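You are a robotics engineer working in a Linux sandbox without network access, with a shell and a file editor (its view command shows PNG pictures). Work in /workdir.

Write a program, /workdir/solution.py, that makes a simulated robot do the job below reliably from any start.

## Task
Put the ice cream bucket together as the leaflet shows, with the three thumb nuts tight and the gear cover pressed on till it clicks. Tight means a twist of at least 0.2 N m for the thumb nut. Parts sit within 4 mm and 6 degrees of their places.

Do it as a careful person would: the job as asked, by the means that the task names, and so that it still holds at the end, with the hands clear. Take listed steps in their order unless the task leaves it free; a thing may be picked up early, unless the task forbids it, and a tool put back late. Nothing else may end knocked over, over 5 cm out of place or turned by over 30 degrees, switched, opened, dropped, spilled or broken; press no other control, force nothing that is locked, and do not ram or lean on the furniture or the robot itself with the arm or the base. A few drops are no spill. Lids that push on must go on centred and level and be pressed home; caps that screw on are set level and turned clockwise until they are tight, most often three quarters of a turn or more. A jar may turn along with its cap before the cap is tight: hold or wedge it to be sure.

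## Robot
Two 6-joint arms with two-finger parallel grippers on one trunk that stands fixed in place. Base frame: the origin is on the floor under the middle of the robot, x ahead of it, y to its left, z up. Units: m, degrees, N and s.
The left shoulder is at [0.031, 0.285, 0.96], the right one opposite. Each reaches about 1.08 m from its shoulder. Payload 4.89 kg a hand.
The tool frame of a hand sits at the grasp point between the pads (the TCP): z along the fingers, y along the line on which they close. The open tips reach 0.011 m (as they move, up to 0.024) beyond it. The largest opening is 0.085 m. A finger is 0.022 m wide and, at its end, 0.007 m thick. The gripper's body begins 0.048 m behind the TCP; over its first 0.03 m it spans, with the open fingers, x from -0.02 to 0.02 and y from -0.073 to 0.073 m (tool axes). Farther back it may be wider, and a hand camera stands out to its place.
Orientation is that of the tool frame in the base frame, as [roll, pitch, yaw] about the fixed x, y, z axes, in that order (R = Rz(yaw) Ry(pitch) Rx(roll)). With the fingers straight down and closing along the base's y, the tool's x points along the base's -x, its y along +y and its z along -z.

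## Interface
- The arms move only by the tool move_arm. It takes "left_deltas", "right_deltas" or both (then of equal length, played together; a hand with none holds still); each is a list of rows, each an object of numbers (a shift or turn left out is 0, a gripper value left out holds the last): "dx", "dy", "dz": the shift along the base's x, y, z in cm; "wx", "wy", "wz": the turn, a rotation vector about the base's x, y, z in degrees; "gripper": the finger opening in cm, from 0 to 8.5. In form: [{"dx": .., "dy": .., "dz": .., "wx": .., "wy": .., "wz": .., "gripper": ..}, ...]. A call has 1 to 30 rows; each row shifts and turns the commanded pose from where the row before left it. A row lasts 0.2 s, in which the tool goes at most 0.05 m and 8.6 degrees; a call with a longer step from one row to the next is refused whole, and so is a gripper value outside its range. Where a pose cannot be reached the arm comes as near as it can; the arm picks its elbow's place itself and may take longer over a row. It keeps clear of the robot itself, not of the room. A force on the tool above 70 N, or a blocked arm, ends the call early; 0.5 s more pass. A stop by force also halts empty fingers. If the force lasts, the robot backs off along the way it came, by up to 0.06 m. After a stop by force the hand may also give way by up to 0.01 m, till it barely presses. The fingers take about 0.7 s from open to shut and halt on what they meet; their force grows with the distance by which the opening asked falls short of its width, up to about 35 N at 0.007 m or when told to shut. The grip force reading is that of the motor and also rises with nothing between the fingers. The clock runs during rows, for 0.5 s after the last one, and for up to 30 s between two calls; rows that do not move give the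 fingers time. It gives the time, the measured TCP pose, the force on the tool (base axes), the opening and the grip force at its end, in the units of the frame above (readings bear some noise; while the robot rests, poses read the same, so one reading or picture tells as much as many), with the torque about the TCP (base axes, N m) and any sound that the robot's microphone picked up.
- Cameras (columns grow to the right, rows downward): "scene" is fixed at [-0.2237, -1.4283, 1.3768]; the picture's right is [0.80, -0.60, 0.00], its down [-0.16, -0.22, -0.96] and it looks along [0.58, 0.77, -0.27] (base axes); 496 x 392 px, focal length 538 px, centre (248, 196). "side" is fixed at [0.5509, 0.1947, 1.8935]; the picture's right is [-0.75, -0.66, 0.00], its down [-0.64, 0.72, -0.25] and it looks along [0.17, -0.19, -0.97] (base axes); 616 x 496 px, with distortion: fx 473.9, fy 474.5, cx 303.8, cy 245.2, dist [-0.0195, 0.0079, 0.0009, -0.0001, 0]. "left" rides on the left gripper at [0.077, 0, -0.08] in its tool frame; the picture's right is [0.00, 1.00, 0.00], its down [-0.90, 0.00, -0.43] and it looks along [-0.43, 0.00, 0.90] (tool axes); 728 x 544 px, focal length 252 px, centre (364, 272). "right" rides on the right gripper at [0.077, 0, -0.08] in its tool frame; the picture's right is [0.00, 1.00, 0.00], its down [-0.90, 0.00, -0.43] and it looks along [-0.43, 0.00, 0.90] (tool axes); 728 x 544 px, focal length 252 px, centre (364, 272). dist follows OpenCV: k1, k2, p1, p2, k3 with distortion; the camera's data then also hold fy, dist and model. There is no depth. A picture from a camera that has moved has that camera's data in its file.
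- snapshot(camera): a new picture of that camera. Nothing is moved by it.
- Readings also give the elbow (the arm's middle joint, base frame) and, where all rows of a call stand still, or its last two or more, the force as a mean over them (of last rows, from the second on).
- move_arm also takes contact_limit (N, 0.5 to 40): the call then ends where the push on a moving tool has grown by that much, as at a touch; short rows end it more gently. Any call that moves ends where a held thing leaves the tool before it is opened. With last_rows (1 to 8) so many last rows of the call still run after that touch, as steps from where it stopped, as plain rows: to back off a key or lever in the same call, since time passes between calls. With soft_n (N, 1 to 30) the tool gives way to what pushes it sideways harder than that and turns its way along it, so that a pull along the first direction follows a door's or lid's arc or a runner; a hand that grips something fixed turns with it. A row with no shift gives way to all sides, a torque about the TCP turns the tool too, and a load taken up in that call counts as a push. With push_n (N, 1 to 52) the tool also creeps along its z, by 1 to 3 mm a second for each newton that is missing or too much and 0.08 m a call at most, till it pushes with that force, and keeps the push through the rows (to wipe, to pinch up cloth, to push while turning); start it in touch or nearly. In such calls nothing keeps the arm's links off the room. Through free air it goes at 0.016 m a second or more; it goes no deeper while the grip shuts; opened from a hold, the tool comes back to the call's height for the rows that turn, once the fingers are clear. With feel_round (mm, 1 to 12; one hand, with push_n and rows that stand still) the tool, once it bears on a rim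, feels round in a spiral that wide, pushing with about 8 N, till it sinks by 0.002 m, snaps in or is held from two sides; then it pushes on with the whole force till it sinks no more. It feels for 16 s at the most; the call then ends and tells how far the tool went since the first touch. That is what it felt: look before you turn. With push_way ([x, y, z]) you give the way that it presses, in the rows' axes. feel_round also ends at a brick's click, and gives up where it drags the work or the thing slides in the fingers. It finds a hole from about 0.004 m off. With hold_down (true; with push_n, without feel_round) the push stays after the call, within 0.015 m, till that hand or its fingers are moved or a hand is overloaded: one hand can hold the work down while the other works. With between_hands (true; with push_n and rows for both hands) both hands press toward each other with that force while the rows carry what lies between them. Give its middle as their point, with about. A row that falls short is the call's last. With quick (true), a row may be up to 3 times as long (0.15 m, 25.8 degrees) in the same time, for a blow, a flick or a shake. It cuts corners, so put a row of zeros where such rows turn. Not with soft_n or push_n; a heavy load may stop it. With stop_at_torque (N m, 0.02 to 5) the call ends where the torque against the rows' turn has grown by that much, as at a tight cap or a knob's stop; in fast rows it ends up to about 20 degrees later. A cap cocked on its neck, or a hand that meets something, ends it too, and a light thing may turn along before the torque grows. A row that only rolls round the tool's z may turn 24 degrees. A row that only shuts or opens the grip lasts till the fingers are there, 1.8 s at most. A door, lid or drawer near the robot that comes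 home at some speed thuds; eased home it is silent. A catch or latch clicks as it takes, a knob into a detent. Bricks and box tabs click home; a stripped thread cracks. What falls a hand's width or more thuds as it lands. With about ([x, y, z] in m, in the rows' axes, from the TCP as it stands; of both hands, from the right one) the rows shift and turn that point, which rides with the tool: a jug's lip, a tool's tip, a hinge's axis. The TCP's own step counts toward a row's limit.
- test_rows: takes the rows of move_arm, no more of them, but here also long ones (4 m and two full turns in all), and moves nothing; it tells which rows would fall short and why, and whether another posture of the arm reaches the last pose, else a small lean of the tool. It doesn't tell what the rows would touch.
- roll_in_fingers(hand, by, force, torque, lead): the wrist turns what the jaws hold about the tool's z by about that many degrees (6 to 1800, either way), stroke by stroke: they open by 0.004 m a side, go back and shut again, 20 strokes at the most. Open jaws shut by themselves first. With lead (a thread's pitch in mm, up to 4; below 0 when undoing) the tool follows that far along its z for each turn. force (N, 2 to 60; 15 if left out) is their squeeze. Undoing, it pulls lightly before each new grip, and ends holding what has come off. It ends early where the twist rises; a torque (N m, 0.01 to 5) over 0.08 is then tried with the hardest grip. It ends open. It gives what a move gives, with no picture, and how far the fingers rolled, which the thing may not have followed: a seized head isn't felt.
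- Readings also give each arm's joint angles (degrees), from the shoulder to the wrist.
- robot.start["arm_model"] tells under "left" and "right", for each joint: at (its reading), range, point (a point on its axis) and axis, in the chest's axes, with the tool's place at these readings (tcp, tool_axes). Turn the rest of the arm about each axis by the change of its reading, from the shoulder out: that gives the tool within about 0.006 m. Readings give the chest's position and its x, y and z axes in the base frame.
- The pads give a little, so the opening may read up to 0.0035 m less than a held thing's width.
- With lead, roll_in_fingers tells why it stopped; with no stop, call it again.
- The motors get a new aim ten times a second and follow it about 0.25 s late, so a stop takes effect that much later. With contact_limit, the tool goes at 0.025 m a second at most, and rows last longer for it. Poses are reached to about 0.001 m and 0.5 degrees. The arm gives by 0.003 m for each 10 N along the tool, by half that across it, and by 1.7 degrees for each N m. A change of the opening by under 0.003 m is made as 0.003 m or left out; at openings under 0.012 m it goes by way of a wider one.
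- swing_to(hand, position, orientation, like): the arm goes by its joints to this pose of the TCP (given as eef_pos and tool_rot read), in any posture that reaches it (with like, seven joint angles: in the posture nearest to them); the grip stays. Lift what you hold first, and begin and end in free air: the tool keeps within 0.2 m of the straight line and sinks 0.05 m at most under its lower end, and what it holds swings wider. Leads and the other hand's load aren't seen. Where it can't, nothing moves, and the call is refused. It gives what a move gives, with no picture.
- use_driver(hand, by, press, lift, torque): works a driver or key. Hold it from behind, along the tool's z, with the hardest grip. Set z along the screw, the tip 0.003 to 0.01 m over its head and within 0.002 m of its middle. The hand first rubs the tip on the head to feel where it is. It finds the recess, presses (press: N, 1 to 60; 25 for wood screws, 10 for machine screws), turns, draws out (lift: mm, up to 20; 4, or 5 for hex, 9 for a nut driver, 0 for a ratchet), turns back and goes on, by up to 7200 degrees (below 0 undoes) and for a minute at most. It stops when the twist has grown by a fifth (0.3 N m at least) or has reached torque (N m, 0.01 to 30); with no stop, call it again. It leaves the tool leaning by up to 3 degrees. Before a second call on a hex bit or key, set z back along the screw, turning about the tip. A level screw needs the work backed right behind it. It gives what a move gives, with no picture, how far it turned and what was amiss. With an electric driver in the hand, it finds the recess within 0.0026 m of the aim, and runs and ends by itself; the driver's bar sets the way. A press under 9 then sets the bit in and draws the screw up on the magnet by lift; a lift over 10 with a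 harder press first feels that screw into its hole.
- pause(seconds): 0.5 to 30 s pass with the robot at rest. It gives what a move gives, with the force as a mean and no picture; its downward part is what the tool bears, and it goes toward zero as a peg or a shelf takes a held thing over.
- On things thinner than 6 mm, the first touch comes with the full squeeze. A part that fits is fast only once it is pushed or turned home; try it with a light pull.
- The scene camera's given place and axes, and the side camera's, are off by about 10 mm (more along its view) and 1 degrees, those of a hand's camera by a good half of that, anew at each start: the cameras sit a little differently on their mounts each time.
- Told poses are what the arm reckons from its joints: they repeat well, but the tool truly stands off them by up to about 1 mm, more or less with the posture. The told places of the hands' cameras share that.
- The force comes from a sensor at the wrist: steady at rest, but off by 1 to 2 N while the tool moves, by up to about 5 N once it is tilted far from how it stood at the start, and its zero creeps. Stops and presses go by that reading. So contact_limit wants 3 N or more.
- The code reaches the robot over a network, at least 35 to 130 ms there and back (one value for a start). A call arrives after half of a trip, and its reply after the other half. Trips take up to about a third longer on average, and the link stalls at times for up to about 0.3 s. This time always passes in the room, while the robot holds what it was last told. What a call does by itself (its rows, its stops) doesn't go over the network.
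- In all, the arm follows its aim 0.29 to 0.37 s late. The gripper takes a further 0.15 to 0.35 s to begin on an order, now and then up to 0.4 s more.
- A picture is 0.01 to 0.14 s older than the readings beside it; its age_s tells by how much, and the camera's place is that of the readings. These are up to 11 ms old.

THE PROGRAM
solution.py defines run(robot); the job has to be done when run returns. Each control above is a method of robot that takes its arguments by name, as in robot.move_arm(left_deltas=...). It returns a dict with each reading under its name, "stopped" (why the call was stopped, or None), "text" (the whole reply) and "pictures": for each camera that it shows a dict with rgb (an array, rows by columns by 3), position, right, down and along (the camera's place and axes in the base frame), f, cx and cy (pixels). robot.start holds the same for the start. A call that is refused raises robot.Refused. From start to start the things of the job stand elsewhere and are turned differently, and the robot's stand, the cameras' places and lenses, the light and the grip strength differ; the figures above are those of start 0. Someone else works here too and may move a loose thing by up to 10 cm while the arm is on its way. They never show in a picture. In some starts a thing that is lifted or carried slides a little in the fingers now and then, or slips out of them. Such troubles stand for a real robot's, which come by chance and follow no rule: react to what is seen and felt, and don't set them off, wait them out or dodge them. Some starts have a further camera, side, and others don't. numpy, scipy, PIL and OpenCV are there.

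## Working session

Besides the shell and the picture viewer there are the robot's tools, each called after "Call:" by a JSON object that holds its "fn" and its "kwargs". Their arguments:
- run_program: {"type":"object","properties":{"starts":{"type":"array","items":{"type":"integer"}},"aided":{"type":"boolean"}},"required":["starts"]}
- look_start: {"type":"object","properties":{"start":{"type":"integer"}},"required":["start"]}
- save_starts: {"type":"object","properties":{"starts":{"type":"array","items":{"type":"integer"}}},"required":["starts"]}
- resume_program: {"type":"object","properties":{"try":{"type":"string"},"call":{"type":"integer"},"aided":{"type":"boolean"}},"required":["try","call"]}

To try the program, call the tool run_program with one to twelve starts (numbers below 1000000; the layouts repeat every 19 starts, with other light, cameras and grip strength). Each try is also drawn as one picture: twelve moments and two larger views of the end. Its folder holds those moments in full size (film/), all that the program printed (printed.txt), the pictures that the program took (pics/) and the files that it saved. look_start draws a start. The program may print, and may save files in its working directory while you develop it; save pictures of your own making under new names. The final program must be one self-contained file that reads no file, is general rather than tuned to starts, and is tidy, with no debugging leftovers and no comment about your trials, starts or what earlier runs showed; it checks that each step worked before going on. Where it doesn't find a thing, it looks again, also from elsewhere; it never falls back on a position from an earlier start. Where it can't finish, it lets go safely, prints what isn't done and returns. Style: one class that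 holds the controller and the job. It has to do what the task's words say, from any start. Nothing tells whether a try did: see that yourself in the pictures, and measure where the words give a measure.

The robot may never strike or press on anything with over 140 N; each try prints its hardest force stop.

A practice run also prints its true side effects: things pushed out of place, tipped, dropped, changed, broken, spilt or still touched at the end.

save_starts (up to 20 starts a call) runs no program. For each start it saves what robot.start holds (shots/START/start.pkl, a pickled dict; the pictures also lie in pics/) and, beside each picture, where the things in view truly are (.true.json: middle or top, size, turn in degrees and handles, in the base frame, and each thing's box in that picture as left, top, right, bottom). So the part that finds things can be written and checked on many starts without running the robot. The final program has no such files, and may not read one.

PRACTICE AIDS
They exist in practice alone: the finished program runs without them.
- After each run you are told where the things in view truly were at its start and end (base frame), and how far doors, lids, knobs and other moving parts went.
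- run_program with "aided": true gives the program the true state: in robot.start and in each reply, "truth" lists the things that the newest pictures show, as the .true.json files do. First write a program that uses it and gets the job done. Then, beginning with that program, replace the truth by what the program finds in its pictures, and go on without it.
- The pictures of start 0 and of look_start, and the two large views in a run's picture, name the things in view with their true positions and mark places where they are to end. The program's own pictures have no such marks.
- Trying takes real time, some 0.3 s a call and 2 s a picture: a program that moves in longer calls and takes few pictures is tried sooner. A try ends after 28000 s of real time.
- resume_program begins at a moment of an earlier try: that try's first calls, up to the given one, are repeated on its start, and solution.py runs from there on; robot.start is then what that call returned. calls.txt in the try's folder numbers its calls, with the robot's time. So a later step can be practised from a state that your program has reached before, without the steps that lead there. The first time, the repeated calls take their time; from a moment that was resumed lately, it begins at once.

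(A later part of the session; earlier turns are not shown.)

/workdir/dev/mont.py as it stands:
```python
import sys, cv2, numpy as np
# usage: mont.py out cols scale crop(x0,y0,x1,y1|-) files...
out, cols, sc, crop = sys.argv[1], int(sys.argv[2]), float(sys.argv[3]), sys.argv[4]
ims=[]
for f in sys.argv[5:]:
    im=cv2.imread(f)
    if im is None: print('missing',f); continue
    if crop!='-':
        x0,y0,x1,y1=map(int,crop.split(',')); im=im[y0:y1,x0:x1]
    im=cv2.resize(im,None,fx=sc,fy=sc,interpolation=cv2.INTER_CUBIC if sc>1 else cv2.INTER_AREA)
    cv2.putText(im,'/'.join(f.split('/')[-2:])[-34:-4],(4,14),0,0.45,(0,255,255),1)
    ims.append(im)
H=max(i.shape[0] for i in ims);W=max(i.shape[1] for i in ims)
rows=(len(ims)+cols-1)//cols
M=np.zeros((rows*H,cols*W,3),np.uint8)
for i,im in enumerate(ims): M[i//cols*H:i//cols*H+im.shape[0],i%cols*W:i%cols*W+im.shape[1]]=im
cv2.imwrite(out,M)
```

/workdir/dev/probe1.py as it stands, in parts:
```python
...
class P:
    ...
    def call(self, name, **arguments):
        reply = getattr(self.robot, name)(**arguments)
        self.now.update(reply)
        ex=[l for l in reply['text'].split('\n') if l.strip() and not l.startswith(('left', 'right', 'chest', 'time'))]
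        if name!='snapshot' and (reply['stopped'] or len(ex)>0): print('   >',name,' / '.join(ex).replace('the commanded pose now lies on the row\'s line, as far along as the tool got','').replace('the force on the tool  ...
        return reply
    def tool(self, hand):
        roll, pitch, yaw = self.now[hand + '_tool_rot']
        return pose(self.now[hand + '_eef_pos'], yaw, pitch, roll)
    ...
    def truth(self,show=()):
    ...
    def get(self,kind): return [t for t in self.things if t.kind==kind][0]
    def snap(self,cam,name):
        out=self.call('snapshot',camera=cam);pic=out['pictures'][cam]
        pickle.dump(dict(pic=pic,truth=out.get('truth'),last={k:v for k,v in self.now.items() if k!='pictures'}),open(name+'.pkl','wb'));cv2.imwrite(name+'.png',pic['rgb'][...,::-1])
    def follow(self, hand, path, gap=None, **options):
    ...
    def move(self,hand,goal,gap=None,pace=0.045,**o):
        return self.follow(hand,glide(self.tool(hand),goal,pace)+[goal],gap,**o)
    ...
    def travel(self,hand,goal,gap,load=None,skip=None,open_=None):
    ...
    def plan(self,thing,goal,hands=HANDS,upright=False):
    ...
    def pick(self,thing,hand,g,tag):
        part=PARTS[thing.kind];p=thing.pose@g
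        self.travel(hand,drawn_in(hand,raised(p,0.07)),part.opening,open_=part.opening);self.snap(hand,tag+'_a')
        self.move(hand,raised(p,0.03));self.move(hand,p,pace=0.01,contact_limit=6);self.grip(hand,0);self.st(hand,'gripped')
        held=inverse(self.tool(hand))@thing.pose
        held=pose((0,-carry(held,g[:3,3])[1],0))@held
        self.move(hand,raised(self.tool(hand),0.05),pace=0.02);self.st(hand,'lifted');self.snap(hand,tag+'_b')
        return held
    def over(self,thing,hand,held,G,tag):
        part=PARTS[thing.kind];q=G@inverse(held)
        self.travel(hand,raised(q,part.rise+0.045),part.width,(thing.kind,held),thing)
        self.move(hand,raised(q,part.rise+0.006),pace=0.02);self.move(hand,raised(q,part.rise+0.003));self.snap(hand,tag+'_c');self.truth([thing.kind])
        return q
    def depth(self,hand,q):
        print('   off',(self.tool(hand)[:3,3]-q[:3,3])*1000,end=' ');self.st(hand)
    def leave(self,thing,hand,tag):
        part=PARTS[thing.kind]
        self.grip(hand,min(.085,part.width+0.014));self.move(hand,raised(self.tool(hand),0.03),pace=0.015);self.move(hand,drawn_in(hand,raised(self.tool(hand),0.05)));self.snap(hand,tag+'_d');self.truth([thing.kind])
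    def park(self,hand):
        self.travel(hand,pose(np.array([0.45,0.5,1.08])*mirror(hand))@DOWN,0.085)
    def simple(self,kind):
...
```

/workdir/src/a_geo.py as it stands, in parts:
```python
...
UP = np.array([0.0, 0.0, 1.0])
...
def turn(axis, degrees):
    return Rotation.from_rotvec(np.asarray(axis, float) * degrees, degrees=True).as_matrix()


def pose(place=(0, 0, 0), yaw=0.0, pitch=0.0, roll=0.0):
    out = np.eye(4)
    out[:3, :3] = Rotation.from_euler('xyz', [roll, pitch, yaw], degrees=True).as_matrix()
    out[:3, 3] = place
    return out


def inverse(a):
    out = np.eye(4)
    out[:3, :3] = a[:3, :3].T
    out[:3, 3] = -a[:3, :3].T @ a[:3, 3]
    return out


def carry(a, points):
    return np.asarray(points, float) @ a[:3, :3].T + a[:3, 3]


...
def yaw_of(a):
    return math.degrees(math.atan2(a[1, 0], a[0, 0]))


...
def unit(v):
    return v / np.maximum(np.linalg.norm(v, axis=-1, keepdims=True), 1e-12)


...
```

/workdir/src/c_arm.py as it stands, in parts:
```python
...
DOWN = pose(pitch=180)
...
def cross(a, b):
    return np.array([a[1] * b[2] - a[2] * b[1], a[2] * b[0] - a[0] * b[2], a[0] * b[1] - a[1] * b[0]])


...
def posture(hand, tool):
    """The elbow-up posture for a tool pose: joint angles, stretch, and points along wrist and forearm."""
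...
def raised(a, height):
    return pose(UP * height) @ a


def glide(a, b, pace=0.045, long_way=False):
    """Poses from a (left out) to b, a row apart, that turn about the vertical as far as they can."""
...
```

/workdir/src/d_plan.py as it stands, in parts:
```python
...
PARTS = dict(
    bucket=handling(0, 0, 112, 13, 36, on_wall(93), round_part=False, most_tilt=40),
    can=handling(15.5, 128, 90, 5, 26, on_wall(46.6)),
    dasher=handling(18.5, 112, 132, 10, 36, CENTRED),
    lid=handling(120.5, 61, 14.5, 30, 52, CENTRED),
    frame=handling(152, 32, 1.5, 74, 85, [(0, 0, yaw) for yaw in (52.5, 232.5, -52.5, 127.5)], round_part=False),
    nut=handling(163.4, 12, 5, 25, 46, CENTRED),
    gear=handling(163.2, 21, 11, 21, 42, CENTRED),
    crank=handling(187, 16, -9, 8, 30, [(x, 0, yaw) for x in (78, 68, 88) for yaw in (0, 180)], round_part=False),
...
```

Call:
{"fn": "run_program", "kwargs": {"starts": [12], "aided": true}}

```text
start 12: the program ran to its end; ended at 321 s after 106 calls; force stops 0; side effects: none; picture: runs/007_start12/film.png
truly, at the start (base frame, m): ice cream bucket middle [0.736, 0.058, 0.827], turned -177.0 degrees; cream can middle [0.974, -0.261, 0.797], turned -37.0 degrees; dasher middle [0.725, -0.146, 0.822], turned 111.0 degrees; can lid middle [1.001, -0.458, 0.754], turned -28.0 degrees; gear frame middle [0.846, 0.438, 0.763], turned 93.0 degrees; crown gear middle [0.635, 0.388, 0.751], turned -52.0 degrees; bucket crank middle [0.72, -0.345, 0.802], turned -100.0 degrees; gear cover middle [0.992, -0.066, 0.773], turned -28.0 degrees; thumb nut middle [0.777, 0.255, 0.748], turned -136.0 degrees; thumb nut middle [0.663, 0.264, 0.748], turned -164.0 degrees; thumb nut middle [0.646, 0.47, 0.748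], turned -158.0 degrees; crank rest middle [0.726, -0.314, 0.792], turned -100.0 degrees
truly, at the end (base frame, m): ice cream bucket middle [0.735, 0.058, 0.827], turned -177.0 degrees; cream can middle [0.722, 0.056, 0.813], turned -11.0 degrees; dasher middle [0.722, 0.056, 0.842], turned 124.0 degrees; can lid middle [0.722, 0.056, 0.875], turned 3.0 degrees; gear frame middle [0.727, 0.057, 0.915], turned -177.0 degrees; crown gear middle [0.635, 0.388, 0.751], turned -52.0 degrees; bucket crank middle [0.72, -0.345, 0.802], turned -100.0 degrees; gear cover middle [0.992, -0.066, 0.773], turned -28.0 degrees; thumb nut middle [0.7, -0.053, 0.912], turned -162.0 degrees; thumb nut middle [0.663, 0.264, 0.748], turned -164.0 degrees; thumb nut middle [0.646, 0.47, 0.748], turned -158.0 degrees; crank rest middle [0.726, -0.314, 0.792], turned -100.0 degrees
 yaw 165.0 tilt 0 [0.756, 0.871]
   TRUE dasher [ 1.0855  1.2646 20.5   ] yaw -60.0 tilt 0 [0.76, 0.925]
   TRUE lid [  0.0869   1.3169 120.5   ] yaw -180.0 tilt 0 [0.861, 0.89]
   TRUE frame [ -0.511   -0.4187 152.    ] yaw 0.0 tilt 0 [0.892, 0.937]
PLAN nut left tilt 0 need 0.004
gripped l [0.7768, 0.255, 0.7684] F [0.1, 0.2, 0.0] T [-0.03, 0.04, 0.01] gap 0.0263 30.3 t 150.3
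lifted l [0.7768, 0.2551, 0.8185] F [0.4, -0.4, -0.7] T [0.06, 0.07, -0.01] gap 0.0263 30.4 t 151.9
   TRUE nut [ 28.76   108.9638 178.5   ] yaw 15.0 tilt 1 [0.919, 0.936]
   TRUE nut [  49.1187 -209.5382    0.    ] yaw 13.0 tilt 0 [0.74, 0.757]
   TRUE nut [  55.3142 -416.1456    0.    ] yaw 19.0 tilt 0 [0.74, 0.757]
   > move_arm stopped in row 7 (left hand): touch; 
   off [0.254  0.8196 6.9   ]  l [0.6996, -0.0523, 0.9387] F [0.2, 0.3, 0.5] T [0.04, 0.01, 0.04] gap 0.0263 30.4 t 161.2
   TRUE nut [ 28.76   108.9638 169.5   ] yaw 15.0 tilt 0 [0.91, 0.927]
   TRUE nut [  49.1187 -209.5382    0.    ] yaw 13.0 tilt 0 [0.74, 0.757]
   TRUE nut [  55.3142 -416.1456    0.    ] yaw 19.0 tilt 0 [0.74, 0.757]
   > roll_in_fingers fingers rolled: 720.0 / strokes: 6
   off [0.654  0.6196 5.4   ]  l [0.7, -0.0525, 0.9372] F [-0.6, 0.1, 0.1] T [-0.02, -0.07, 0.0] gap 0.0407 0.1 t 213.6
   TRUE bucket [0.723  0.0573 0.74  ] yaw -177.0 tilt 0 [0.74, 0.915]
   TRUE nut [ 28.76   108.9638 167.5   ] yaw 15.0 tilt 0 [0.908, 0.925]
   TRUE nut [  49.1187 -209.5382    0.    ] yaw 13.0 tilt 0 [0.74, 0.757]
   TRUE nut [  55.3142 -416.1456    0.    ] yaw 19.0 tilt 0 [0.74, 0.757]
   > roll_in_fingers fingers rolled: 720.0 / strokes: 6
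   off [0.554  0.9196 3.7   ]  l [0.6999, -0.0522, 0.9355] F [0.4, 0.0, 0.2] T [-0.01, 0.07, -0.01] gap 0.0407 0.0 t 267.6
   TRUE bucket [0.723  0.0573 0.74  ] yaw -177.0 tilt 0 [0.74, 0.915]
   TRUE nut [ 28.76   108.9638 165.5   ] yaw 15.0 tilt 0 [0.906, 0.923]
   TRUE nut [  49.1187 -209.5382    0.    ] yaw 13.0 tilt 0 [0.74, 0.757]
   TRUE nut [  55.3142 -416.1456    0.    ] yaw 19.0 tilt 0 [0.74, 0.757]
   > roll_in_fingers fingers rolled: 720.0 / strokes: 6
   off [0.354  0.6196 1.7   ]  l [0.6997, -0.0525, 0.9335] F [-0.4, 0.1, -0.1] T [-0.01, -0.05, 0.01] gap 0.0407 0.1 t 320.9
   TRUE bucket [0.722  0.0573 0.74  ] yaw -177.0 tilt 0 [0.74, 0.915]
   TRUE nut [ 27.7613 109.0161 163.5   ] yaw 15.0 tilt 0 [0.904, 0.921]
   TRUE nut [  48.1201 -209.4859    0.    ] yaw 13.0 tilt 0 [0.74, 0.757]
   TRUE nut [  54.3156 -416.0933    0.    ] yaw 19.0 tilt 0 [0.74, 0.757]
```

```bash
cd /workdir; cut -c1-400 runs/007_start12/printed.txt | sed -n 7,45p; tail -32 runs/007_start12/calls.txt | cut -c1-150
```

```text
   TRUE can [ 0.0345  0.3183 15.5   ] yaw 165.0 tilt 0 [0.756, 0.871]
PLAN dasher right tilt 0 need 0.01
gripped r [0.7248, -0.1457, 0.8963] F [0.0, -0.2, -0.5] T [0.03, 0.03, 0.01] gap 0.01 31.1 t 53.8
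lifted r [0.7251, -0.1454, 0.9463] F [0.2, 0.0, -1.9] T [0.0, 0.01, -0.02] gap 0.01 30.4 t 55.4
   TRUE dasher [  0.0345   0.3183 132.5   ] yaw -60.0 tilt 0 [0.873, 1.038]
   > move_arm stopped in row 25 (right hand): touch; 
   off [-0.1529 -0.5765  1.8006]  r [0.7228, 0.0567, 0.9166] F [0.7, 0.5, -0.1] T [0.0, -0.01, 0.02] gap 0.01 30.2 t 68.3
   TRUE dasher [ 1.0855  1.2646 19.5   ] yaw -60.0 tilt 0 [0.76, 0.925]
PLAN lid right tilt -10 need 0.01
gripped r [0.9986, -0.4582, 0.7801] F [-0.1, 0.2, 0.2] T [0.03, 0.02, 0.02] gap 0.0303 30.3 t 86.1
lifted r [0.9988, -0.4583, 0.8295] F [0.2, 0.2, -0.8] T [-0.01, 0.0, -0.04] gap 0.0303 30.6 t 87.6
   TRUE lid [ -0.0178  -0.6804 184.5   ] yaw -180.0 tilt 0 [0.924, 0.953]
   > move_arm stopped in row 15 (right hand): touch; 
   off [ 0.2994 -1.0087  0.3998]  r [0.7213, 0.055, 0.901] F [0.5, -0.1, 0.4] T [0.01, -0.02, -0.03] gap 0.0303 30.3 t 100.1
   TRUE lid [  0.0869   1.3169 120.5   ] yaw -180.0 tilt 0 [0.861, 0.89]
PLAN frame left tilt 0 need 0.01
gripped l [0.8459, 0.4422, 0.7564] F [0.3, 0.2, -0.3] T [0.18, 0.13, 0.0] gap 0.0744 30.6 t 121.2
lifted l [0.8464, 0.4426, 0.806] F [0.3, 0.6, -3.3] T [-0.11, 0.03, 0.01] gap 0.0744 31.1 t 122.7
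   TRUE frame [ -0.511   -0.4187 187.    ] yaw 0.0 tilt 0 [0.927, 0.973]
   > move_arm stopped in row 9 (left hand): touch; 
   off [ 0.3255 -0.1533  0.1995]  l [0.7234, 0.0571, 0.9086] F [-1.1, -0.1, -1.9] T [0.02, -0.2, 0.0] gap 0.0744 31.0 t 134.0
   TRUE frame [ -0.511   -0.4187 152.    ] yaw 0.0 tilt 0 [0.892, 0.937]
   TRUE bucket [0.723  0.0573 0.74  ] yaw -177.0 tilt 0 [0.74, 0.915]
   TRUE can [ 0.0345  0.3183 15.5   ] yaw 165.0 tilt 0 [0.756, 0.871]
   TRUE dasher [ 1.0855  1.2646 20.5   ] yaw -60.0 tilt 0 [0.76, 0.925]
   TRUE lid [  0.0869   1.3169 120.5   ] yaw -180.0 tilt 0 [0.861, 0.89]
   TRUE frame [ -0.511   -0.4187 152.    ] yaw 0.0 tilt 0 [0.892, 0.937]
PLAN nut left tilt 0 need 0.004
gripped l [0.7768, 0.255, 0.7684] F [0.1, 0.2, 0.0] T [-0.03, 0.04, 0.01] gap 0.0263 30.3 t 150.3
lifted l [0.7768, 0.2551, 0.8185] F [0.4, -0.4, -0.7] T [0.06, 0.07, -0.01] gap 0.0263 30.4 t 151.9
   TRUE nut [ 28.76   108.9638 178.5   ] yaw 15.0 tilt 1 [0.919, 0.936]
   TRUE nut [  49.1187 -209.5382    0.    ] yaw 13.0 tilt 0 [0.74, 0.757]
   TRUE nut [  55.3142 -416.1456    0.    ] yaw 19.0 tilt 0 [0.74, 0.757]
   > move_arm stopped in row 7 (left hand): touch; 
   off [0.254  0.8196 6.9   ]  l [0.6996, -0.0523, 0.9387] F [0.2, 0.3, 0.5] T [0.04, 0.01, 0.04] gap 0.0263 30.4 t 161.2
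   TRUE nut [ 28.76   108.9638 169.5   ] yaw 15.0 tilt 0 [0.91, 0.927]
   TRUE nut [  49.1187 -209.5382    0.    ] yaw 13.0 tilt 0 [0.74, 0.757]
   TRUE nut [  55.3142 -416.1456    0.    ] yaw 19.0 tilt 0 [0.74, 0.757]
   > roll_in_fingers fingers rolled: 720.0 / strokes: 6
75 131.1 s snapshot
76 131.3 s snapshot
77 134.0 s move_arm
78 135.3 s move_arm
79 136.9 s move_arm
80 138.2 s move_arm
81 138.3 s snapshot
82 138.5 s snapshot
83 138.7 s snapshot
84 145.3 s move_arm
85 145.4 s snapshot
86 146.6 s move_arm
87 148.8 s move_arm
88 150.3 s move_arm
89 151.9 s move_arm
90 152.1 s snapshot
91 156.3 s move_arm
92 157.7 s move_arm
93 158.8 s move_arm
94 159.0 s snapshot
95 159.1 s snapshot
96 161.2 s move_arm
97 161.3 s snapshot
98 213.6 s roll_in_fingers
99 213.8 s snapshot
100 213.9 s snapshot
101 267.6 s roll_in_fingers
102 267.7 s snapshot
103 267.8 s snapshot
104 320.9 s roll_in_fingers
105 321.0 s snapshot
106 321.2 s snapshot
```

```bash
cd /workdir; sed -i 's/dasher=handling(18.5,/dasher=handling(20,/' src/d_plan.py
cat > dev/e6.py <<'E'
def run(robot):
    s=P(robot);print(list(robot.start.keys()));s.call('pause',seconds=0.5);s.truth();hand='left';q=s.tool(hand)
    r=s.call('roll_in_fingers',hand=hand,by=720,lead=1.0,torque=0.35);s.depth(hand,q);s.truth(['nut','bucket']);print({k:v for k,v in r.items() if k not in('text','truth') and not k.startswith(('left','right','chest'))})
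    s.move(hand,raised(s.tool(hand),0.08));s.snap(hand,'nut_d')
    for kind in ('gear','crank','cover'):
        thing,hand,q=s.simple(kind)
        if kind=='cover':
            s.truth(['cover'])
            s.follow(hand,[s.tool(hand)]*10,push_n=15);s.depth(hand,q);s.truth(['cover'])
            s.follow(hand,[s.tool(hand)]*10,push_n=30);s.depth(hand,q)
        s.leave(thing,hand,kind)
E
cat src/a_geo.py src/b_parts.py src/c_arm.py src/d_plan.py dev/probe1.py dev/e6.py > solution.py
```

```text
(no output)
```

Call:
{"fn": "resume_program", "kwargs": {"try": "runs/007_start12", "call": 104, "aided": true}}

```text
start 12: the program crashed; ended at 399 s after 46 calls; force stops 0; side effects: none; picture: runs/008_start12/film.png
truly, at the start (base frame, m): ice cream bucket middle [0.736, 0.058, 0.827], turned -177.0 degrees; cream can middle [0.974, -0.261, 0.797], turned -37.0 degrees; dasher middle [0.725, -0.146, 0.822], turned 111.0 degrees; can lid middle [1.001, -0.458, 0.754], turned -28.0 degrees; gear frame middle [0.846, 0.438, 0.763], turned 93.0 degrees; crown gear middle [0.635, 0.388, 0.751], turned -52.0 degrees; bucket crank middle [0.72, -0.345, 0.802], turned -100.0 degrees; gear cover middle [0.992, -0.066, 0.773], turned -28.0 degrees; thumb nut middle [0.777, 0.255, 0.748], turned -136.0 degrees; thumb nut middle [0.663, 0.264, 0.748], turned -164.0 degrees; thumb nut middle [0.646, 0.47, 0.748], turned -158.0 degrees; crank rest middle [0.726, -0.314, 0.792], turned -100.0 degrees
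truly, at the end (base frame, m): ice cream bucket middle [0.735, 0.058, 0.827], turned -177.0 degrees; cream can middle [0.722, 0.056, 0.813], turned -11.0 degrees; dasher middle [0.722, 0.056, 0.843], turned 124.0 degrees; can lid middle [0.722, 0.056, 0.875], turned 3.0 degrees; gear frame middle [0.727, 0.057, 0.915], turned -177.0 degrees; crown gear middle [0.722, 0.057, 0.915], turned -87.0 degrees; bucket crank middle [0.62, 0.052, 0.896], turned -177.0 degrees; gear cover middle [0.992, -0.066, 0.773], turned -28.0 degrees; thumb nut middle [0.7, -0.053, 0.912], turned 171.0 degrees; thumb nut middle [0.663, 0.264, 0.748], turned -164.0 degrees; thumb nut middle [0.646, 0.47, 0.748], turned -158.0 degrees
hest position', 'chest axes', 'fingers rolled', 'strokes', 'truth', 'pictures', 'arm_model']
   > roll_in_fingers fingers rolled: 18.0 / strokes: 2 / stopped: the twist at the wrist rose to the torque asked for
   off [-0.1  0.  -0.1]  l [0.6996, -0.0525, 0.9335] F [-0.5, 0.3, -0.1] T [-0.05, -0.05, 0.0] gap 0.0407 0.0 t 336.2
   TRUE bucket [0.722  0.0573 0.74  ] yaw -177.0 tilt 0 [0.74, 0.915]
   TRUE nut [ 27.7613 109.0161 163.5   ] yaw -12.0 tilt 0 [0.904, 0.921]
   TRUE nut [  48.1201 -209.4859    0.    ] yaw 13.0 tilt 0 [0.74, 0.757]
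   TRUE nut [  54.3156 -416.0933    0.    ] yaw 19.0 tilt 0 [0.74, 0.757]
{'stopped': 'the twist at the wrist rose to the torque asked for', 'time': 336.2, 'fingers rolled': 18.0, 'strokes': 2, 'pictures': {}}
PLAN gear left tilt 0 need 0.004
gripped l [0.6349, 0.3881, 0.7753] F [-0.1, 0.3, -0.1] T [-0.01, -0.01, 0.02] gap 0.0207 30.3 t 353.1
lifted l [0.635, 0.3877, 0.8249] F [0.0, 0.5, -1.4] T [-0.1, 0.01, 0.0] gap 0.0207 30.9 t 354.6
   TRUE gear [  0.0345   0.3183 188.    ] yaw 90.0 tilt 0 [0.928, 0.95]
   > move_arm stopped in row 7 (left hand): touch; 
   off [-0.3661 -0.3287  1.0005]  l [0.7216, 0.057, 0.9395] F [0.0, 0.4, 0.5] T [-0.06, -0.04, 0.02] gap 0.0207 31.3 t 364.2
   TRUE gear [  0.0345   0.3183 164.    ] yaw 90.0 tilt 0 [0.904, 0.926]
PLAN crank right tilt 0 need 0.01
gripped r [0.7245, -0.3198, 0.8496] F [-0.2, 0.2, 0.0] T [-0.03, -0.06, 0.03] gap 0.0089 30.5 t 383.0
lifted r [0.7246, -0.32, 0.8995] F [-0.1, 0.1, -2.7] T [-0.03, -0.05, -0.02] gap 0.0089 31.3 t 384.5
   TRUE crank [ -0.5436  -0.0269 207.    ] yaw 0.0 tilt 0 [0.866, 0.961]
   > move_arm stopped in row 6 (right hand): touch; 
   off [-0.0221 -0.2845  1.6   ]  r [0.645, 0.053, 0.9432] F [0.1, 0.1, -1.8] T [-0.07, 0.03, 0.01] gap 0.0085 31.2 t 393.7
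   TRUE crank [ -0.5436  -0.0269 189.    ] yaw 0.0 tilt 0 [0.848, 0.943]
Traceback (most recent call last):
  File "solution.py", line 505, in run
    thing,hand,q=s.simple(kind)
                 ~~~~~~~~^^^^^^
  File "solution.py", line 492, in simple
    hand,g,G=self.plan(thing,raised(self.get('bucket').pose,part.seat))
             ~~~~~~~~~^^^^^^^^^^^^^^^^^^^^^^^^^^^^^^^^^^^^^^^^^^^^^^^^^
  File "solution.py", line 469, in plan
    raise Exception('no plan')
Exception: no plan
```

```bash
cd /workdir; cut -c1-500 runs/008_start12/printed.txt | head -24; cd runs/008_start12; python ../../dev/mont.py ../../pics/m.png 4 0.62 - ../007_start12/nut_{a,c,r0}.png nut_d.png {gear,crank,cover}_{a,b,c,d}.png
```

```text
['stopped', 'text', 'time', 'left_eef_pos', 'left_tool_rot', 'left_contact_force', 'left_mean force', 'left_torque', 'left_finger_gap', 'left_gripper_force', 'left_joint angles', 'left_elbow', 'right_eef_pos', 'right_tool_rot', 'right_contact_force', 'right_mean force', 'right_torque', 'right_finger_gap', 'right_gripper_force', 'right_joint angles', 'right_elbow', 'chest position', 'chest axes', 'fingers rolled', 'strokes', 'truth', 'pictures', 'arm_model']
   > roll_in_fingers fingers rolled: 18.0 / strokes: 2 / stopped: the twist at the wrist rose to the torque asked for
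   off [-0.1  0.  -0.1]  l [0.6996, -0.0525, 0.9335] F [-0.5, 0.3, -0.1] T [-0.05, -0.05, 0.0] gap 0.0407 0.0 t 336.2
   TRUE bucket [0.722  0.0573 0.74  ] yaw -177.0 tilt 0 [0.74, 0.915]
   TRUE nut [ 27.7613 109.0161 163.5   ] yaw -12.0 tilt 0 [0.904, 0.921]
   TRUE nut [  48.1201 -209.4859    0.    ] yaw 13.0 tilt 0 [0.74, 0.757]
   TRUE nut [  54.3156 -416.0933    0.    ] yaw 19.0 tilt 0 [0.74, 0.757]
{'stopped': 'the twist at the wrist rose to the torque asked for', 'time': 336.2, 'fingers rolled': 18.0, 'strokes': 2, 'pictures': {}}
PLAN gear left tilt 0 need 0.004
gripped l [0.6349, 0.3881, 0.7753] F [-0.1, 0.3, -0.1] T [-0.01, -0.01, 0.02] gap 0.0207 30.3 t 353.1
lifted l [0.635, 0.3877, 0.8249] F [0.0, 0.5, -1.4] T [-0.1, 0.01, 0.0] gap 0.0207 30.9 t 354.6
   TRUE gear [  0.0345   0.3183 188.    ] yaw 90.0 tilt 0 [0.928, 0.95]
   > move_arm stopped in row 7 (left hand): touch; 
   off [-0.3661 -0.3287  1.0005]  l [0.7216, 0.057, 0.9395] F [0.0, 0.4, 0.5] T [-0.06, -0.04, 0.02] gap 0.0207 31.3 t 364.2
   TRUE gear [  0.0345   0.3183 164.    ] yaw 90.0 tilt 0 [0.904, 0.926]
PLAN crank right tilt 0 need 0.01
gripped r [0.7245, -0.3198, 0.8496] F [-0.2, 0.2, 0.0] T [-0.03, -0.06, 0.03] gap 0.0089 30.5 t 383.0
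lifted r [0.7246, -0.32, 0.8995] F [-0.1, 0.1, -2.7] T [-0.03, -0.05, -0.02] gap 0.0089 31.3 t 384.5
   TRUE crank [ -0.5436  -0.0269 207.    ] yaw 0.0 tilt 0 [0.866, 0.961]
   > move_arm stopped in row 6 (right hand): touch; 
   off [-0.0221 -0.2845  1.6   ]  r [0.645, 0.053, 0.9432] F [0.1, 0.1, -1.8] T [-0.07, 0.03, 0.01] gap 0.0085 31.2 t 393.7
   TRUE crank [ -0.5436  -0.0269 189.    ] yaw 0.0 tilt 0 [0.848, 0.943]
Traceback (most recent call last):
missing cover_a.png
missing cover_b.png
missing cover_c.png
missing cover_d.png[ WARN:0@0.125] global loadsave.cpp:275 findDecoder imread_('cover_a.png'): can't open/read file: check file path/integrity
[ WARN:0@0.125] global loadsave.cpp:275 findDecoder imread_('cover_b.png'): can't open/read file: check file path/integrity
[ WARN:0@0.125] global loadsave.cpp:275 findDecoder imread_('cover_c.png'): can't open/read file: check file path/integrity
[ WARN:0@0.125] global loadsave.cpp:275 findDecoder imread_('cover_d.png'): can't open/read file: check file path/integrity
```

View /workdir/pics/m.png

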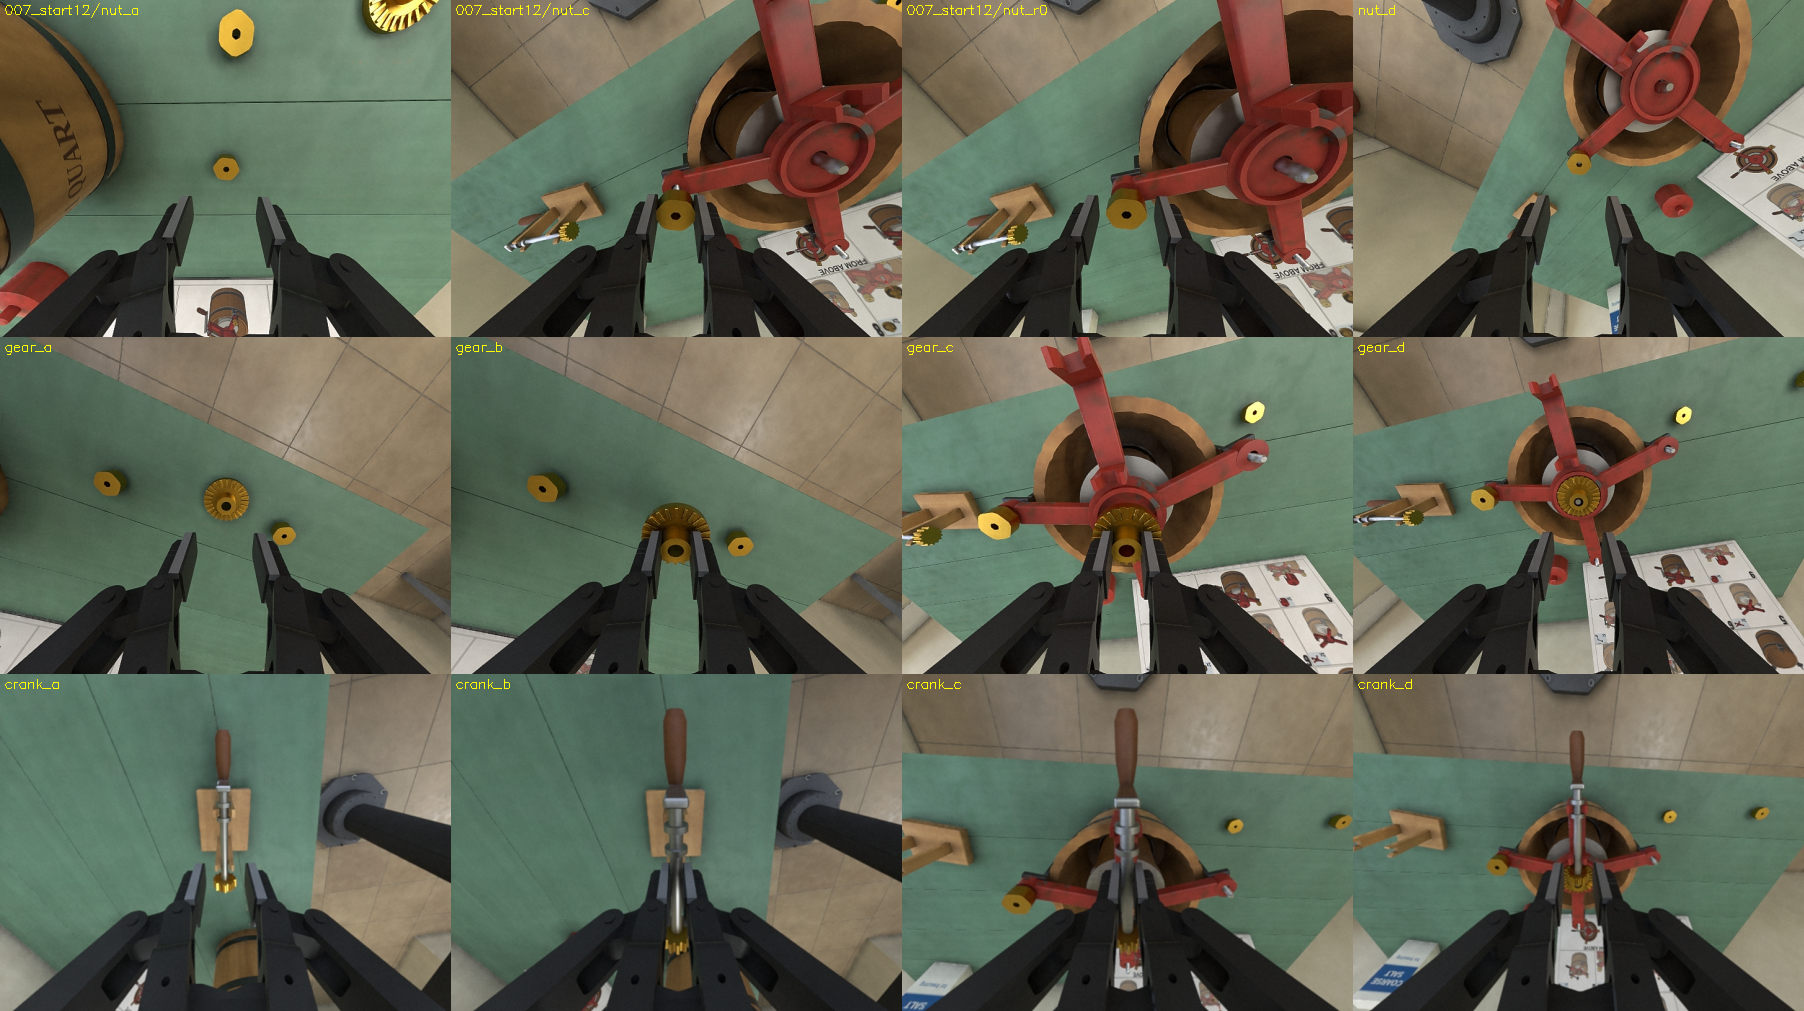

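```bash
cd /workdir; sed -i 's/gear=handling(163.2/gear=handling(163.7/' src/d_plan.py; tail -4 runs/008_start12/calls.txt
cat > dev/e7.py <<'E'
CAMR = np.array([[0, -0.902, -0.4315], [1, 0, 0], [0, -0.4315, 0.902]])
def lookpose(target,along,dist,right):
    a=unit(np.array(along,float));r=np.array(right,float);r=unit(r-a*(r@a));C=np.c_[r,np.cross(a,r),a]
    u,_,vt=np.linalg.svd(C@CAMR.T);T=np.eye(4);T[:3,:3]=u@vt;T[:3,3]=np.array(target)-a*dist-T[:3,:3]@[0.077,0,-0.08];return T
def run(robot):
    s=P(robot);s.call('pause',seconds=0.5);s.truth()
    thing=s.get('cover');PARTS['cover'].round=True;PARTS['cover'].rise=0.01
    hand,g,G=s.plan(thing,pose((0.76,-0.2,0.74)),hands=('right',));held=s.pick(thing,hand,g,'cover0')
    q=G@inverse(held);s.travel(hand,raised(q,0.05),0.071,('cover',held),thing);s.move(hand,raised(q,-0.003),pace=0.01,contact_limit=5);s.leave(thing,hand,'cover0')
    thing=s.get('cover');print(thing.pose[:3,3],yaw_of(thing.pose))
    for i,az in enumerate((0,-45,-90,-135)):
        T=lookpose(thing.pose[:3,3]+[0,0,0.025],turn(UP,az+90)@[0.7,0,-0.7],0.2,turn(UP,az+90)@[0,1,0])
        if posture(hand,T).reached: s.travel(hand,T,0.085);s.snap(hand,f'cover_o{i}')
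    PARTS['cover'].round=False;PARTS['cover'].rise=0.038
    hand,g,G=s.plan(thing,raised(s.get('bucket').pose,0.1632),hands=('right',));held=s.pick(thing,hand,g,'cover')
    s.travel(hand,pose((0.55,-0.12,1.1))@DOWN,0.071,('cover',held),thing)
    T=lookpose((0.55,-0.12,1.12),(0,-1,-0.1),0.3,(1,0,0));print(posture('left',T).reached,posture('left',T).angles)
    s.follow('left',glide(s.tool('left'),T)+[T]);s.snap('left','side0');print(yaw_of(s.tool(hand)@held))
    for i,y in enumerate((90,-90)):
        s.move(hand,pose((0.55,-0.12,1.1),y)@DOWN);s.snap('left',f'side{i+1}');print(yaw_of(s.tool(hand)@held))
    s.park('left')
    q=s.over(thing,hand,held,G,'cover');s.move(hand,raised(q,-0.004),pace=0.005,contact_limit=4);s.depth(hand,q);s.truth(['cover'])
    for n in (10,20,30):
        s.follow(hand,[s.tool(hand)]*8,push_n=n);s.depth(hand,q);s.truth(['cover'])
    s.leave(thing,hand,'cover');s.truth(['crank','gear','dasher'])
E
cat src/a_geo.py src/b_parts.py src/c_arm.py src/d_plan.py dev/probe1.py dev/e7.py > solution.py
```

```text
147 398.1 s move_arm
148 398.2 s snapshot
149 398.5 s snapshot
150 398.6 s snapshot
```

Call:
{"fn": "resume_program", "kwargs": {"try": "runs/008_start12", "call": 147, "aided": true}}

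```text
start 12: the program crashed; ended at 477 s after 41 calls; force stops 0; side effects: churn cover is still touched; picture: runs/009_start12/film.png
truly, at the start (base frame, m): ice cream bucket middle [0.736, 0.058, 0.827], turned -177.0 degrees; cream can middle [0.974, -0.261, 0.797], turned -37.0 degrees; dasher middle [0.725, -0.146, 0.822], turned 111.0 degrees; can lid middle [1.001, -0.458, 0.754], turned -28.0 degrees; gear frame middle [0.846, 0.438, 0.763], turned 93.0 degrees; crown gear middle [0.635, 0.388, 0.751], turned -52.0 degrees; bucket crank middle [0.72, -0.345, 0.802], turned -100.0 degrees; gear cover middle [0.992, -0.066, 0.773], turned -28.0 degrees; thumb nut middle [0.777, 0.255, 0.748], turned -136.0 degrees; thumb nut middle [0.663, 0.264, 0.748], turned -164.0 degrees; thumb nut middle [0.646, 0.47, 0.748], turned -158.0 degrees; crank rest middle [0.726, -0.314, 0.792], turned -100.0 degrees
truly, at the end (base frame, m): ice cream bucket middle [0.735, 0.058, 0.827], turned -177.0 degrees; cream can middle [0.722, 0.056, 0.813], turned -11.0 degrees; can lid middle [0.722, 0.056, 0.875], turned 3.0 degrees; gear frame middle [0.727, 0.057, 0.915], turned -177.0 degrees; crown gear middle [0.722, 0.057, 0.915], turned -87.0 degrees; bucket crank middle [0.62, 0.052, 0.896], turned -177.0 degrees; gear cover middle [0.548, -0.118, 1.095], turned -2.0 degrees; thumb nut middle [0.7, -0.053, 0.912], turned 171.0 degrees; thumb nut middle [0.663, 0.264, 0.748], turned -164.0 degrees; thumb nut middle [0.646, 0.47, 0.748], turned -158.0 degrees; crank rest middle [0.726, -0.314, 0.792], turned -100.0 degrees
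PLAN cover right tilt -20 need 0.01
gripped r [0.9897, -0.0662, 0.7801] F [0.2, 0.4, 0.0] T [-0.07, 0.02, -0.02] gap 0.0707 30.8 t 410.6
lifted r [0.9896, -0.0662, 0.8305] F [0.8, 0.3, -1.8] T [-0.04, 0.02, -0.01] gap 0.0707 30.9 t 412.2
   > move_arm stopped in row 7 (right hand): touch; 
   TRUE cover [-25.4617 259.0072   0.    ] yaw 147.0 tilt 0 [0.74, 0.806]
[ 0.761 -0.2    0.74 ] -29.999999999999996
PLAN cover right tilt 0 need 0.01
gripped r [0.761, -0.1997, 0.7778] F [0.2, -0.3, -0.2] T [0.04, 0.01, 0.0] gap 0.0718 30.6 t 451.7
lifted r [0.7608, -0.1997, 0.8276] F [0.0, 0.5, -2.0] T [-0.07, -0.03, -0.04] gap 0.0718 30.1 t 453.3
True [  1.0505   1.4315 101.5591 104.7193  31.292  -87.9773]
164.5998475470515
-105.20021677731278
-1.6999999999999924
Traceback (most recent call last):
  File "solution.py", line 521, in run
    q=s.over(thing,hand,held,G,'cover');s.move(hand,raised(q,-0.004),pace=0.005,contact_limit=4);s.depth(hand,q);s.truth(['cover'])
  File "solution.py", line 480, in over
    self.travel(hand,raised(q,part.rise+0.045),part.width,(thing.kind,held),thing)
    ~~~~~~~~~~~^^^^^^^^^^^^^^^^^^^^^^^^^^^^^^^^^^^^^^^^^^^^^^^^^^^^^^^^^^^^^^^^^^^
  File "solution.py", line 451, in travel
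    for a,b in zip([start]+best[1],best[1]): full+=glide(a,b,0.048)
                           ~~~~^^^
TypeError: 'NoneType' object is not subscriptable
```

```bash
cd /workdir; cut -c1-500 runs/009_start12/printed.txt | head -24; cd runs/009_start12; python ../../dev/mont.py ../../pics/m.png 3 0.85 - cover_o*.png side?.png cover_[cd].png 2>/dev/null
```

```text
PLAN cover right tilt -20 need 0.01
gripped r [0.9897, -0.0662, 0.7801] F [0.2, 0.4, 0.0] T [-0.07, 0.02, -0.02] gap 0.0707 30.8 t 410.6
lifted r [0.9896, -0.0662, 0.8305] F [0.8, 0.3, -1.8] T [-0.04, 0.02, -0.01] gap 0.0707 30.9 t 412.2
   > move_arm stopped in row 7 (right hand): touch; 
   TRUE cover [-25.4617 259.0072   0.    ] yaw 147.0 tilt 0 [0.74, 0.806]
[ 0.761 -0.2    0.74 ] -29.999999999999996
PLAN cover right tilt 0 need 0.01
gripped r [0.761, -0.1997, 0.7778] F [0.2, -0.3, -0.2] T [0.04, 0.01, 0.0] gap 0.0718 30.6 t 451.7
lifted r [0.7608, -0.1997, 0.8276] F [0.0, 0.5, -2.0] T [-0.07, -0.03, -0.04] gap 0.0718 30.1 t 453.3
True [  1.0505   1.4315 101.5591 104.7193  31.292  -87.9773]
164.5998475470515
-105.20021677731278
-1.6999999999999924
Traceback (most recent call last):
  File "solution.py", line 521, in run
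    q=s.over(thing,hand,held,G,'cover');s.move(hand,raised(q,-0.004),pace=0.005,contact_limit=4);s.depth(hand,q);s.truth(['cover'])
  File "solution.py", line 480, in over
    self.travel(hand,raised(q,part.rise+0.045),part.width,(thing.kind,held),thing)
    ~~~~~~~~~~~^^^^^^^^^^^^^^^^^^^^^^^^^^^^^^^^^^^^^^^^^^^^^^^^^^^^^^^^^^^^^^^^^^^
  File "solution.py", line 451, in travel
missing cover_[cd].png
```

View /workdir/pics/m.png

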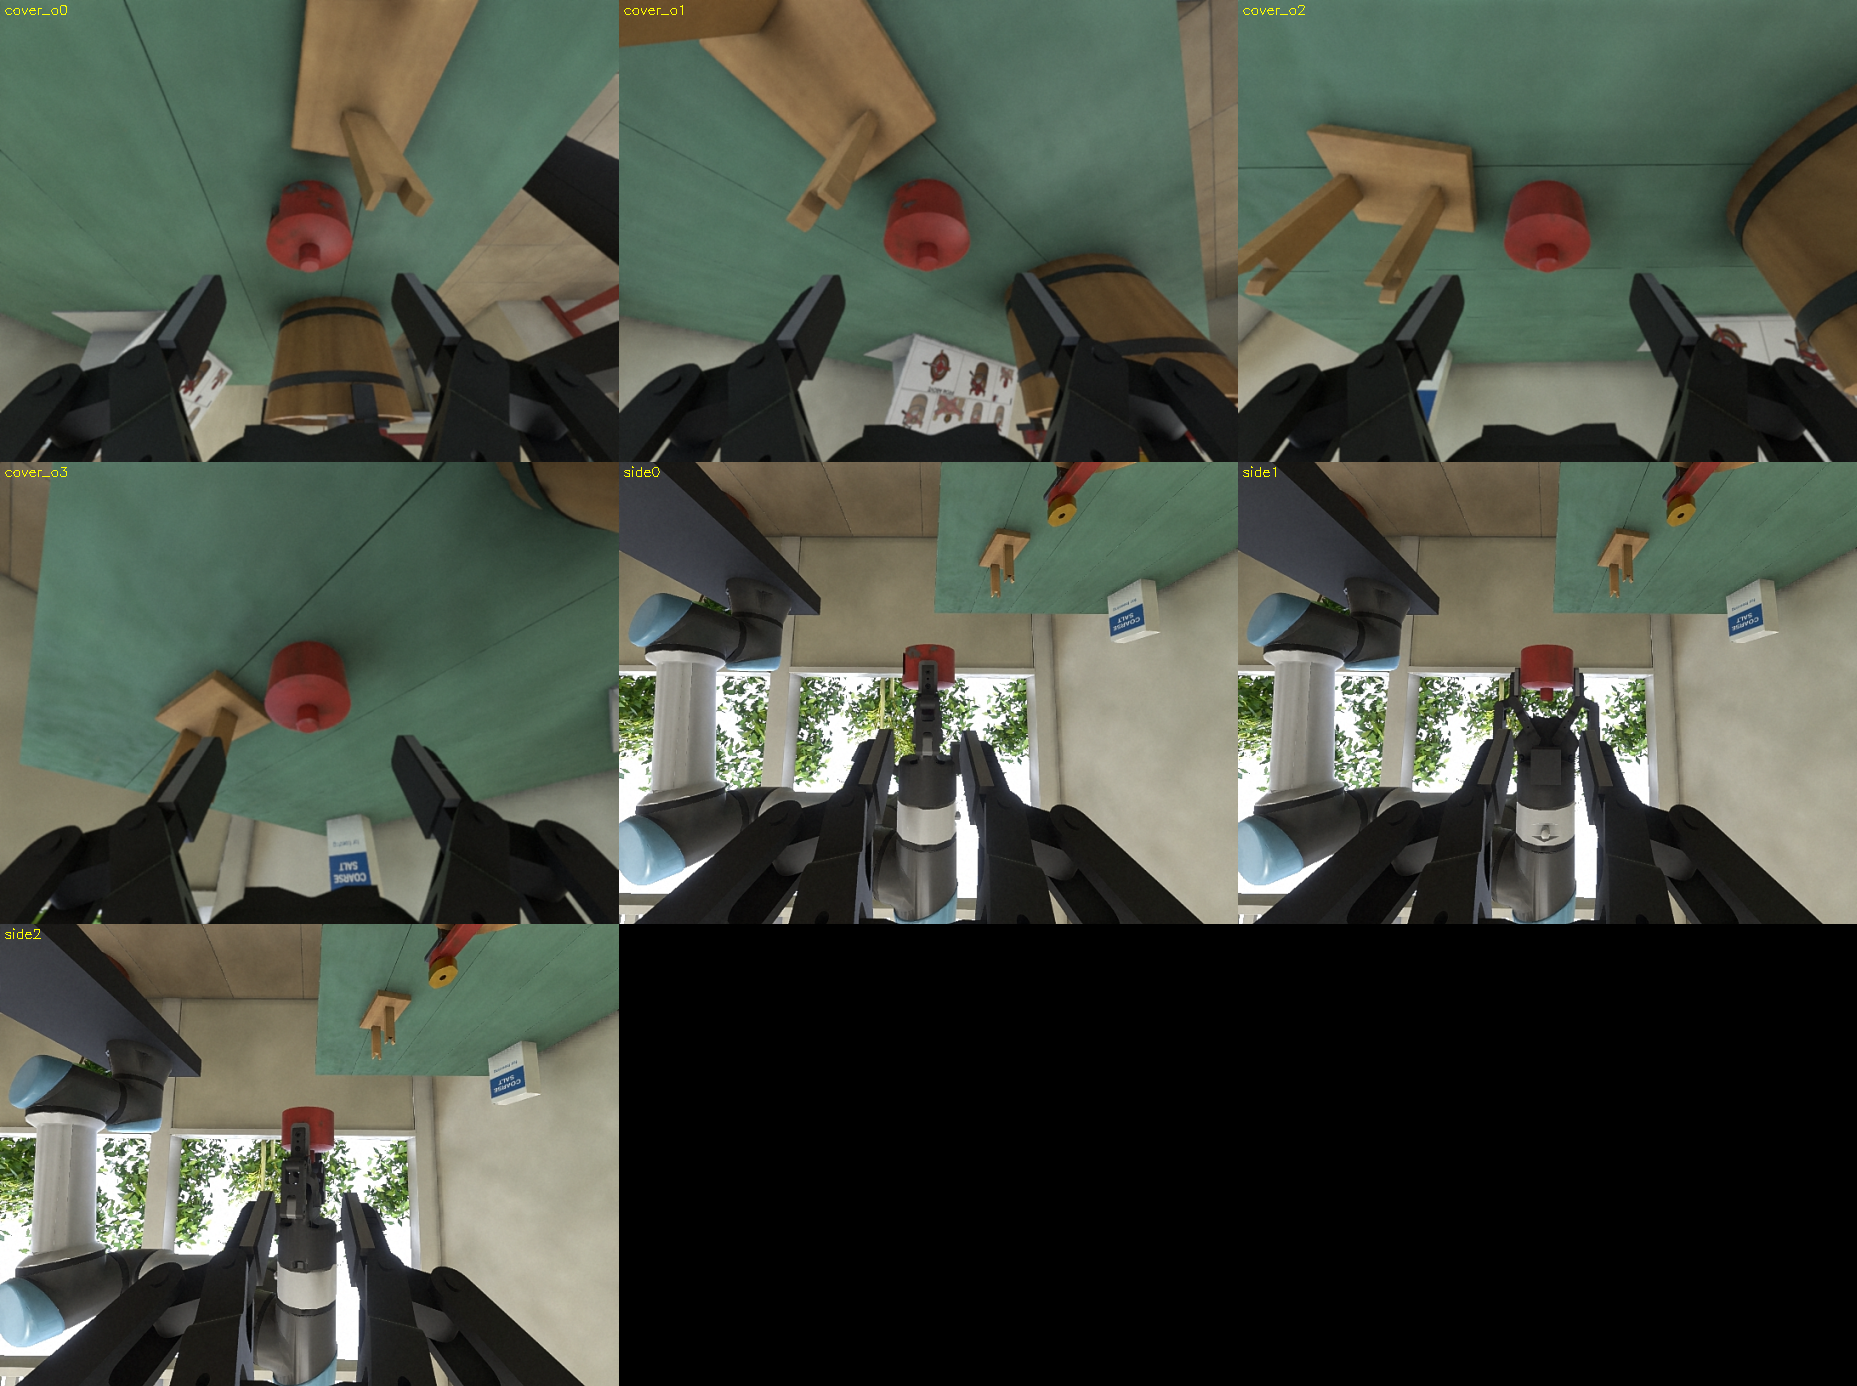

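```bash
cd /workdir; tail -12 runs/009_start12/calls.txt
cat > dev/e8.py <<'E'
exec_=None
CAMR = np.array([[0, -0.902, -0.4315], [1, 0, 0], [0, -0.4315, 0.902]])
def lookpose(target,along,dist,right):
    a=unit(np.array(along,float));r=np.array(right,float);r=unit(r-a*(r@a));C=np.c_[r,np.cross(a,r),a]
    u,_,vt=np.linalg.svd(C@CAMR.T);T=np.eye(4);T[:3,:3]=u@vt;T[:3,3]=np.array(target)-a*dist-T[:3,:3]@[0.077,0,-0.08];return T
def run(robot):
    s=P(robot);s.call('pause',seconds=0.5);s.truth();hand='right'
    thing=s.get('cover');held=inverse(s.tool(hand))@thing.pose;print(held)
    held[:2,3]=0
    G=raised(s.get('bucket').pose,0.1632)
    s.snap(hand,'cover_h')
    q=s.over(thing,hand,held,G,'cover');s.move(hand,raised(q,-0.004),pace=0.005,contact_limit=4);s.depth(hand,q);s.truth(['cover'])
    for n in (8,16,30):
        s.follow(hand,[s.tool(hand)]*8,push_n=n);s.depth(hand,q);s.truth(['cover'])
    s.leave(thing,hand,'cover');s.truth(['crank','gear','dasher'])
    b=s.get('bucket').pose
    for i,az in enumerate((0,-50,50)):
        T=lookpose(carry(b,[0.03,0,0.18]),turn(UP,az)@[0.7,0,-0.7],0.2,turn(UP,az)@[0,1,0])
        if posture(hand,T).reached: s.travel(hand,T,0.085);s.snap(hand,f'done{i}')
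E
cat src/a_geo.py src/b_parts.py src/c_arm.py src/d_plan.py dev/probe1.py dev/e8.py > solution.py
```

```text
177 449.5 s move_arm
178 451.7 s move_arm
179 453.3 s move_arm
180 453.4 s snapshot
181 459.8 s move_arm
182 463.8 s move_arm
183 463.9 s snapshot
184 467.5 s move_arm
185 467.7 s snapshot
186 471.5 s move_arm
187 471.6 s snapshot
188 476.4 s move_arm
```

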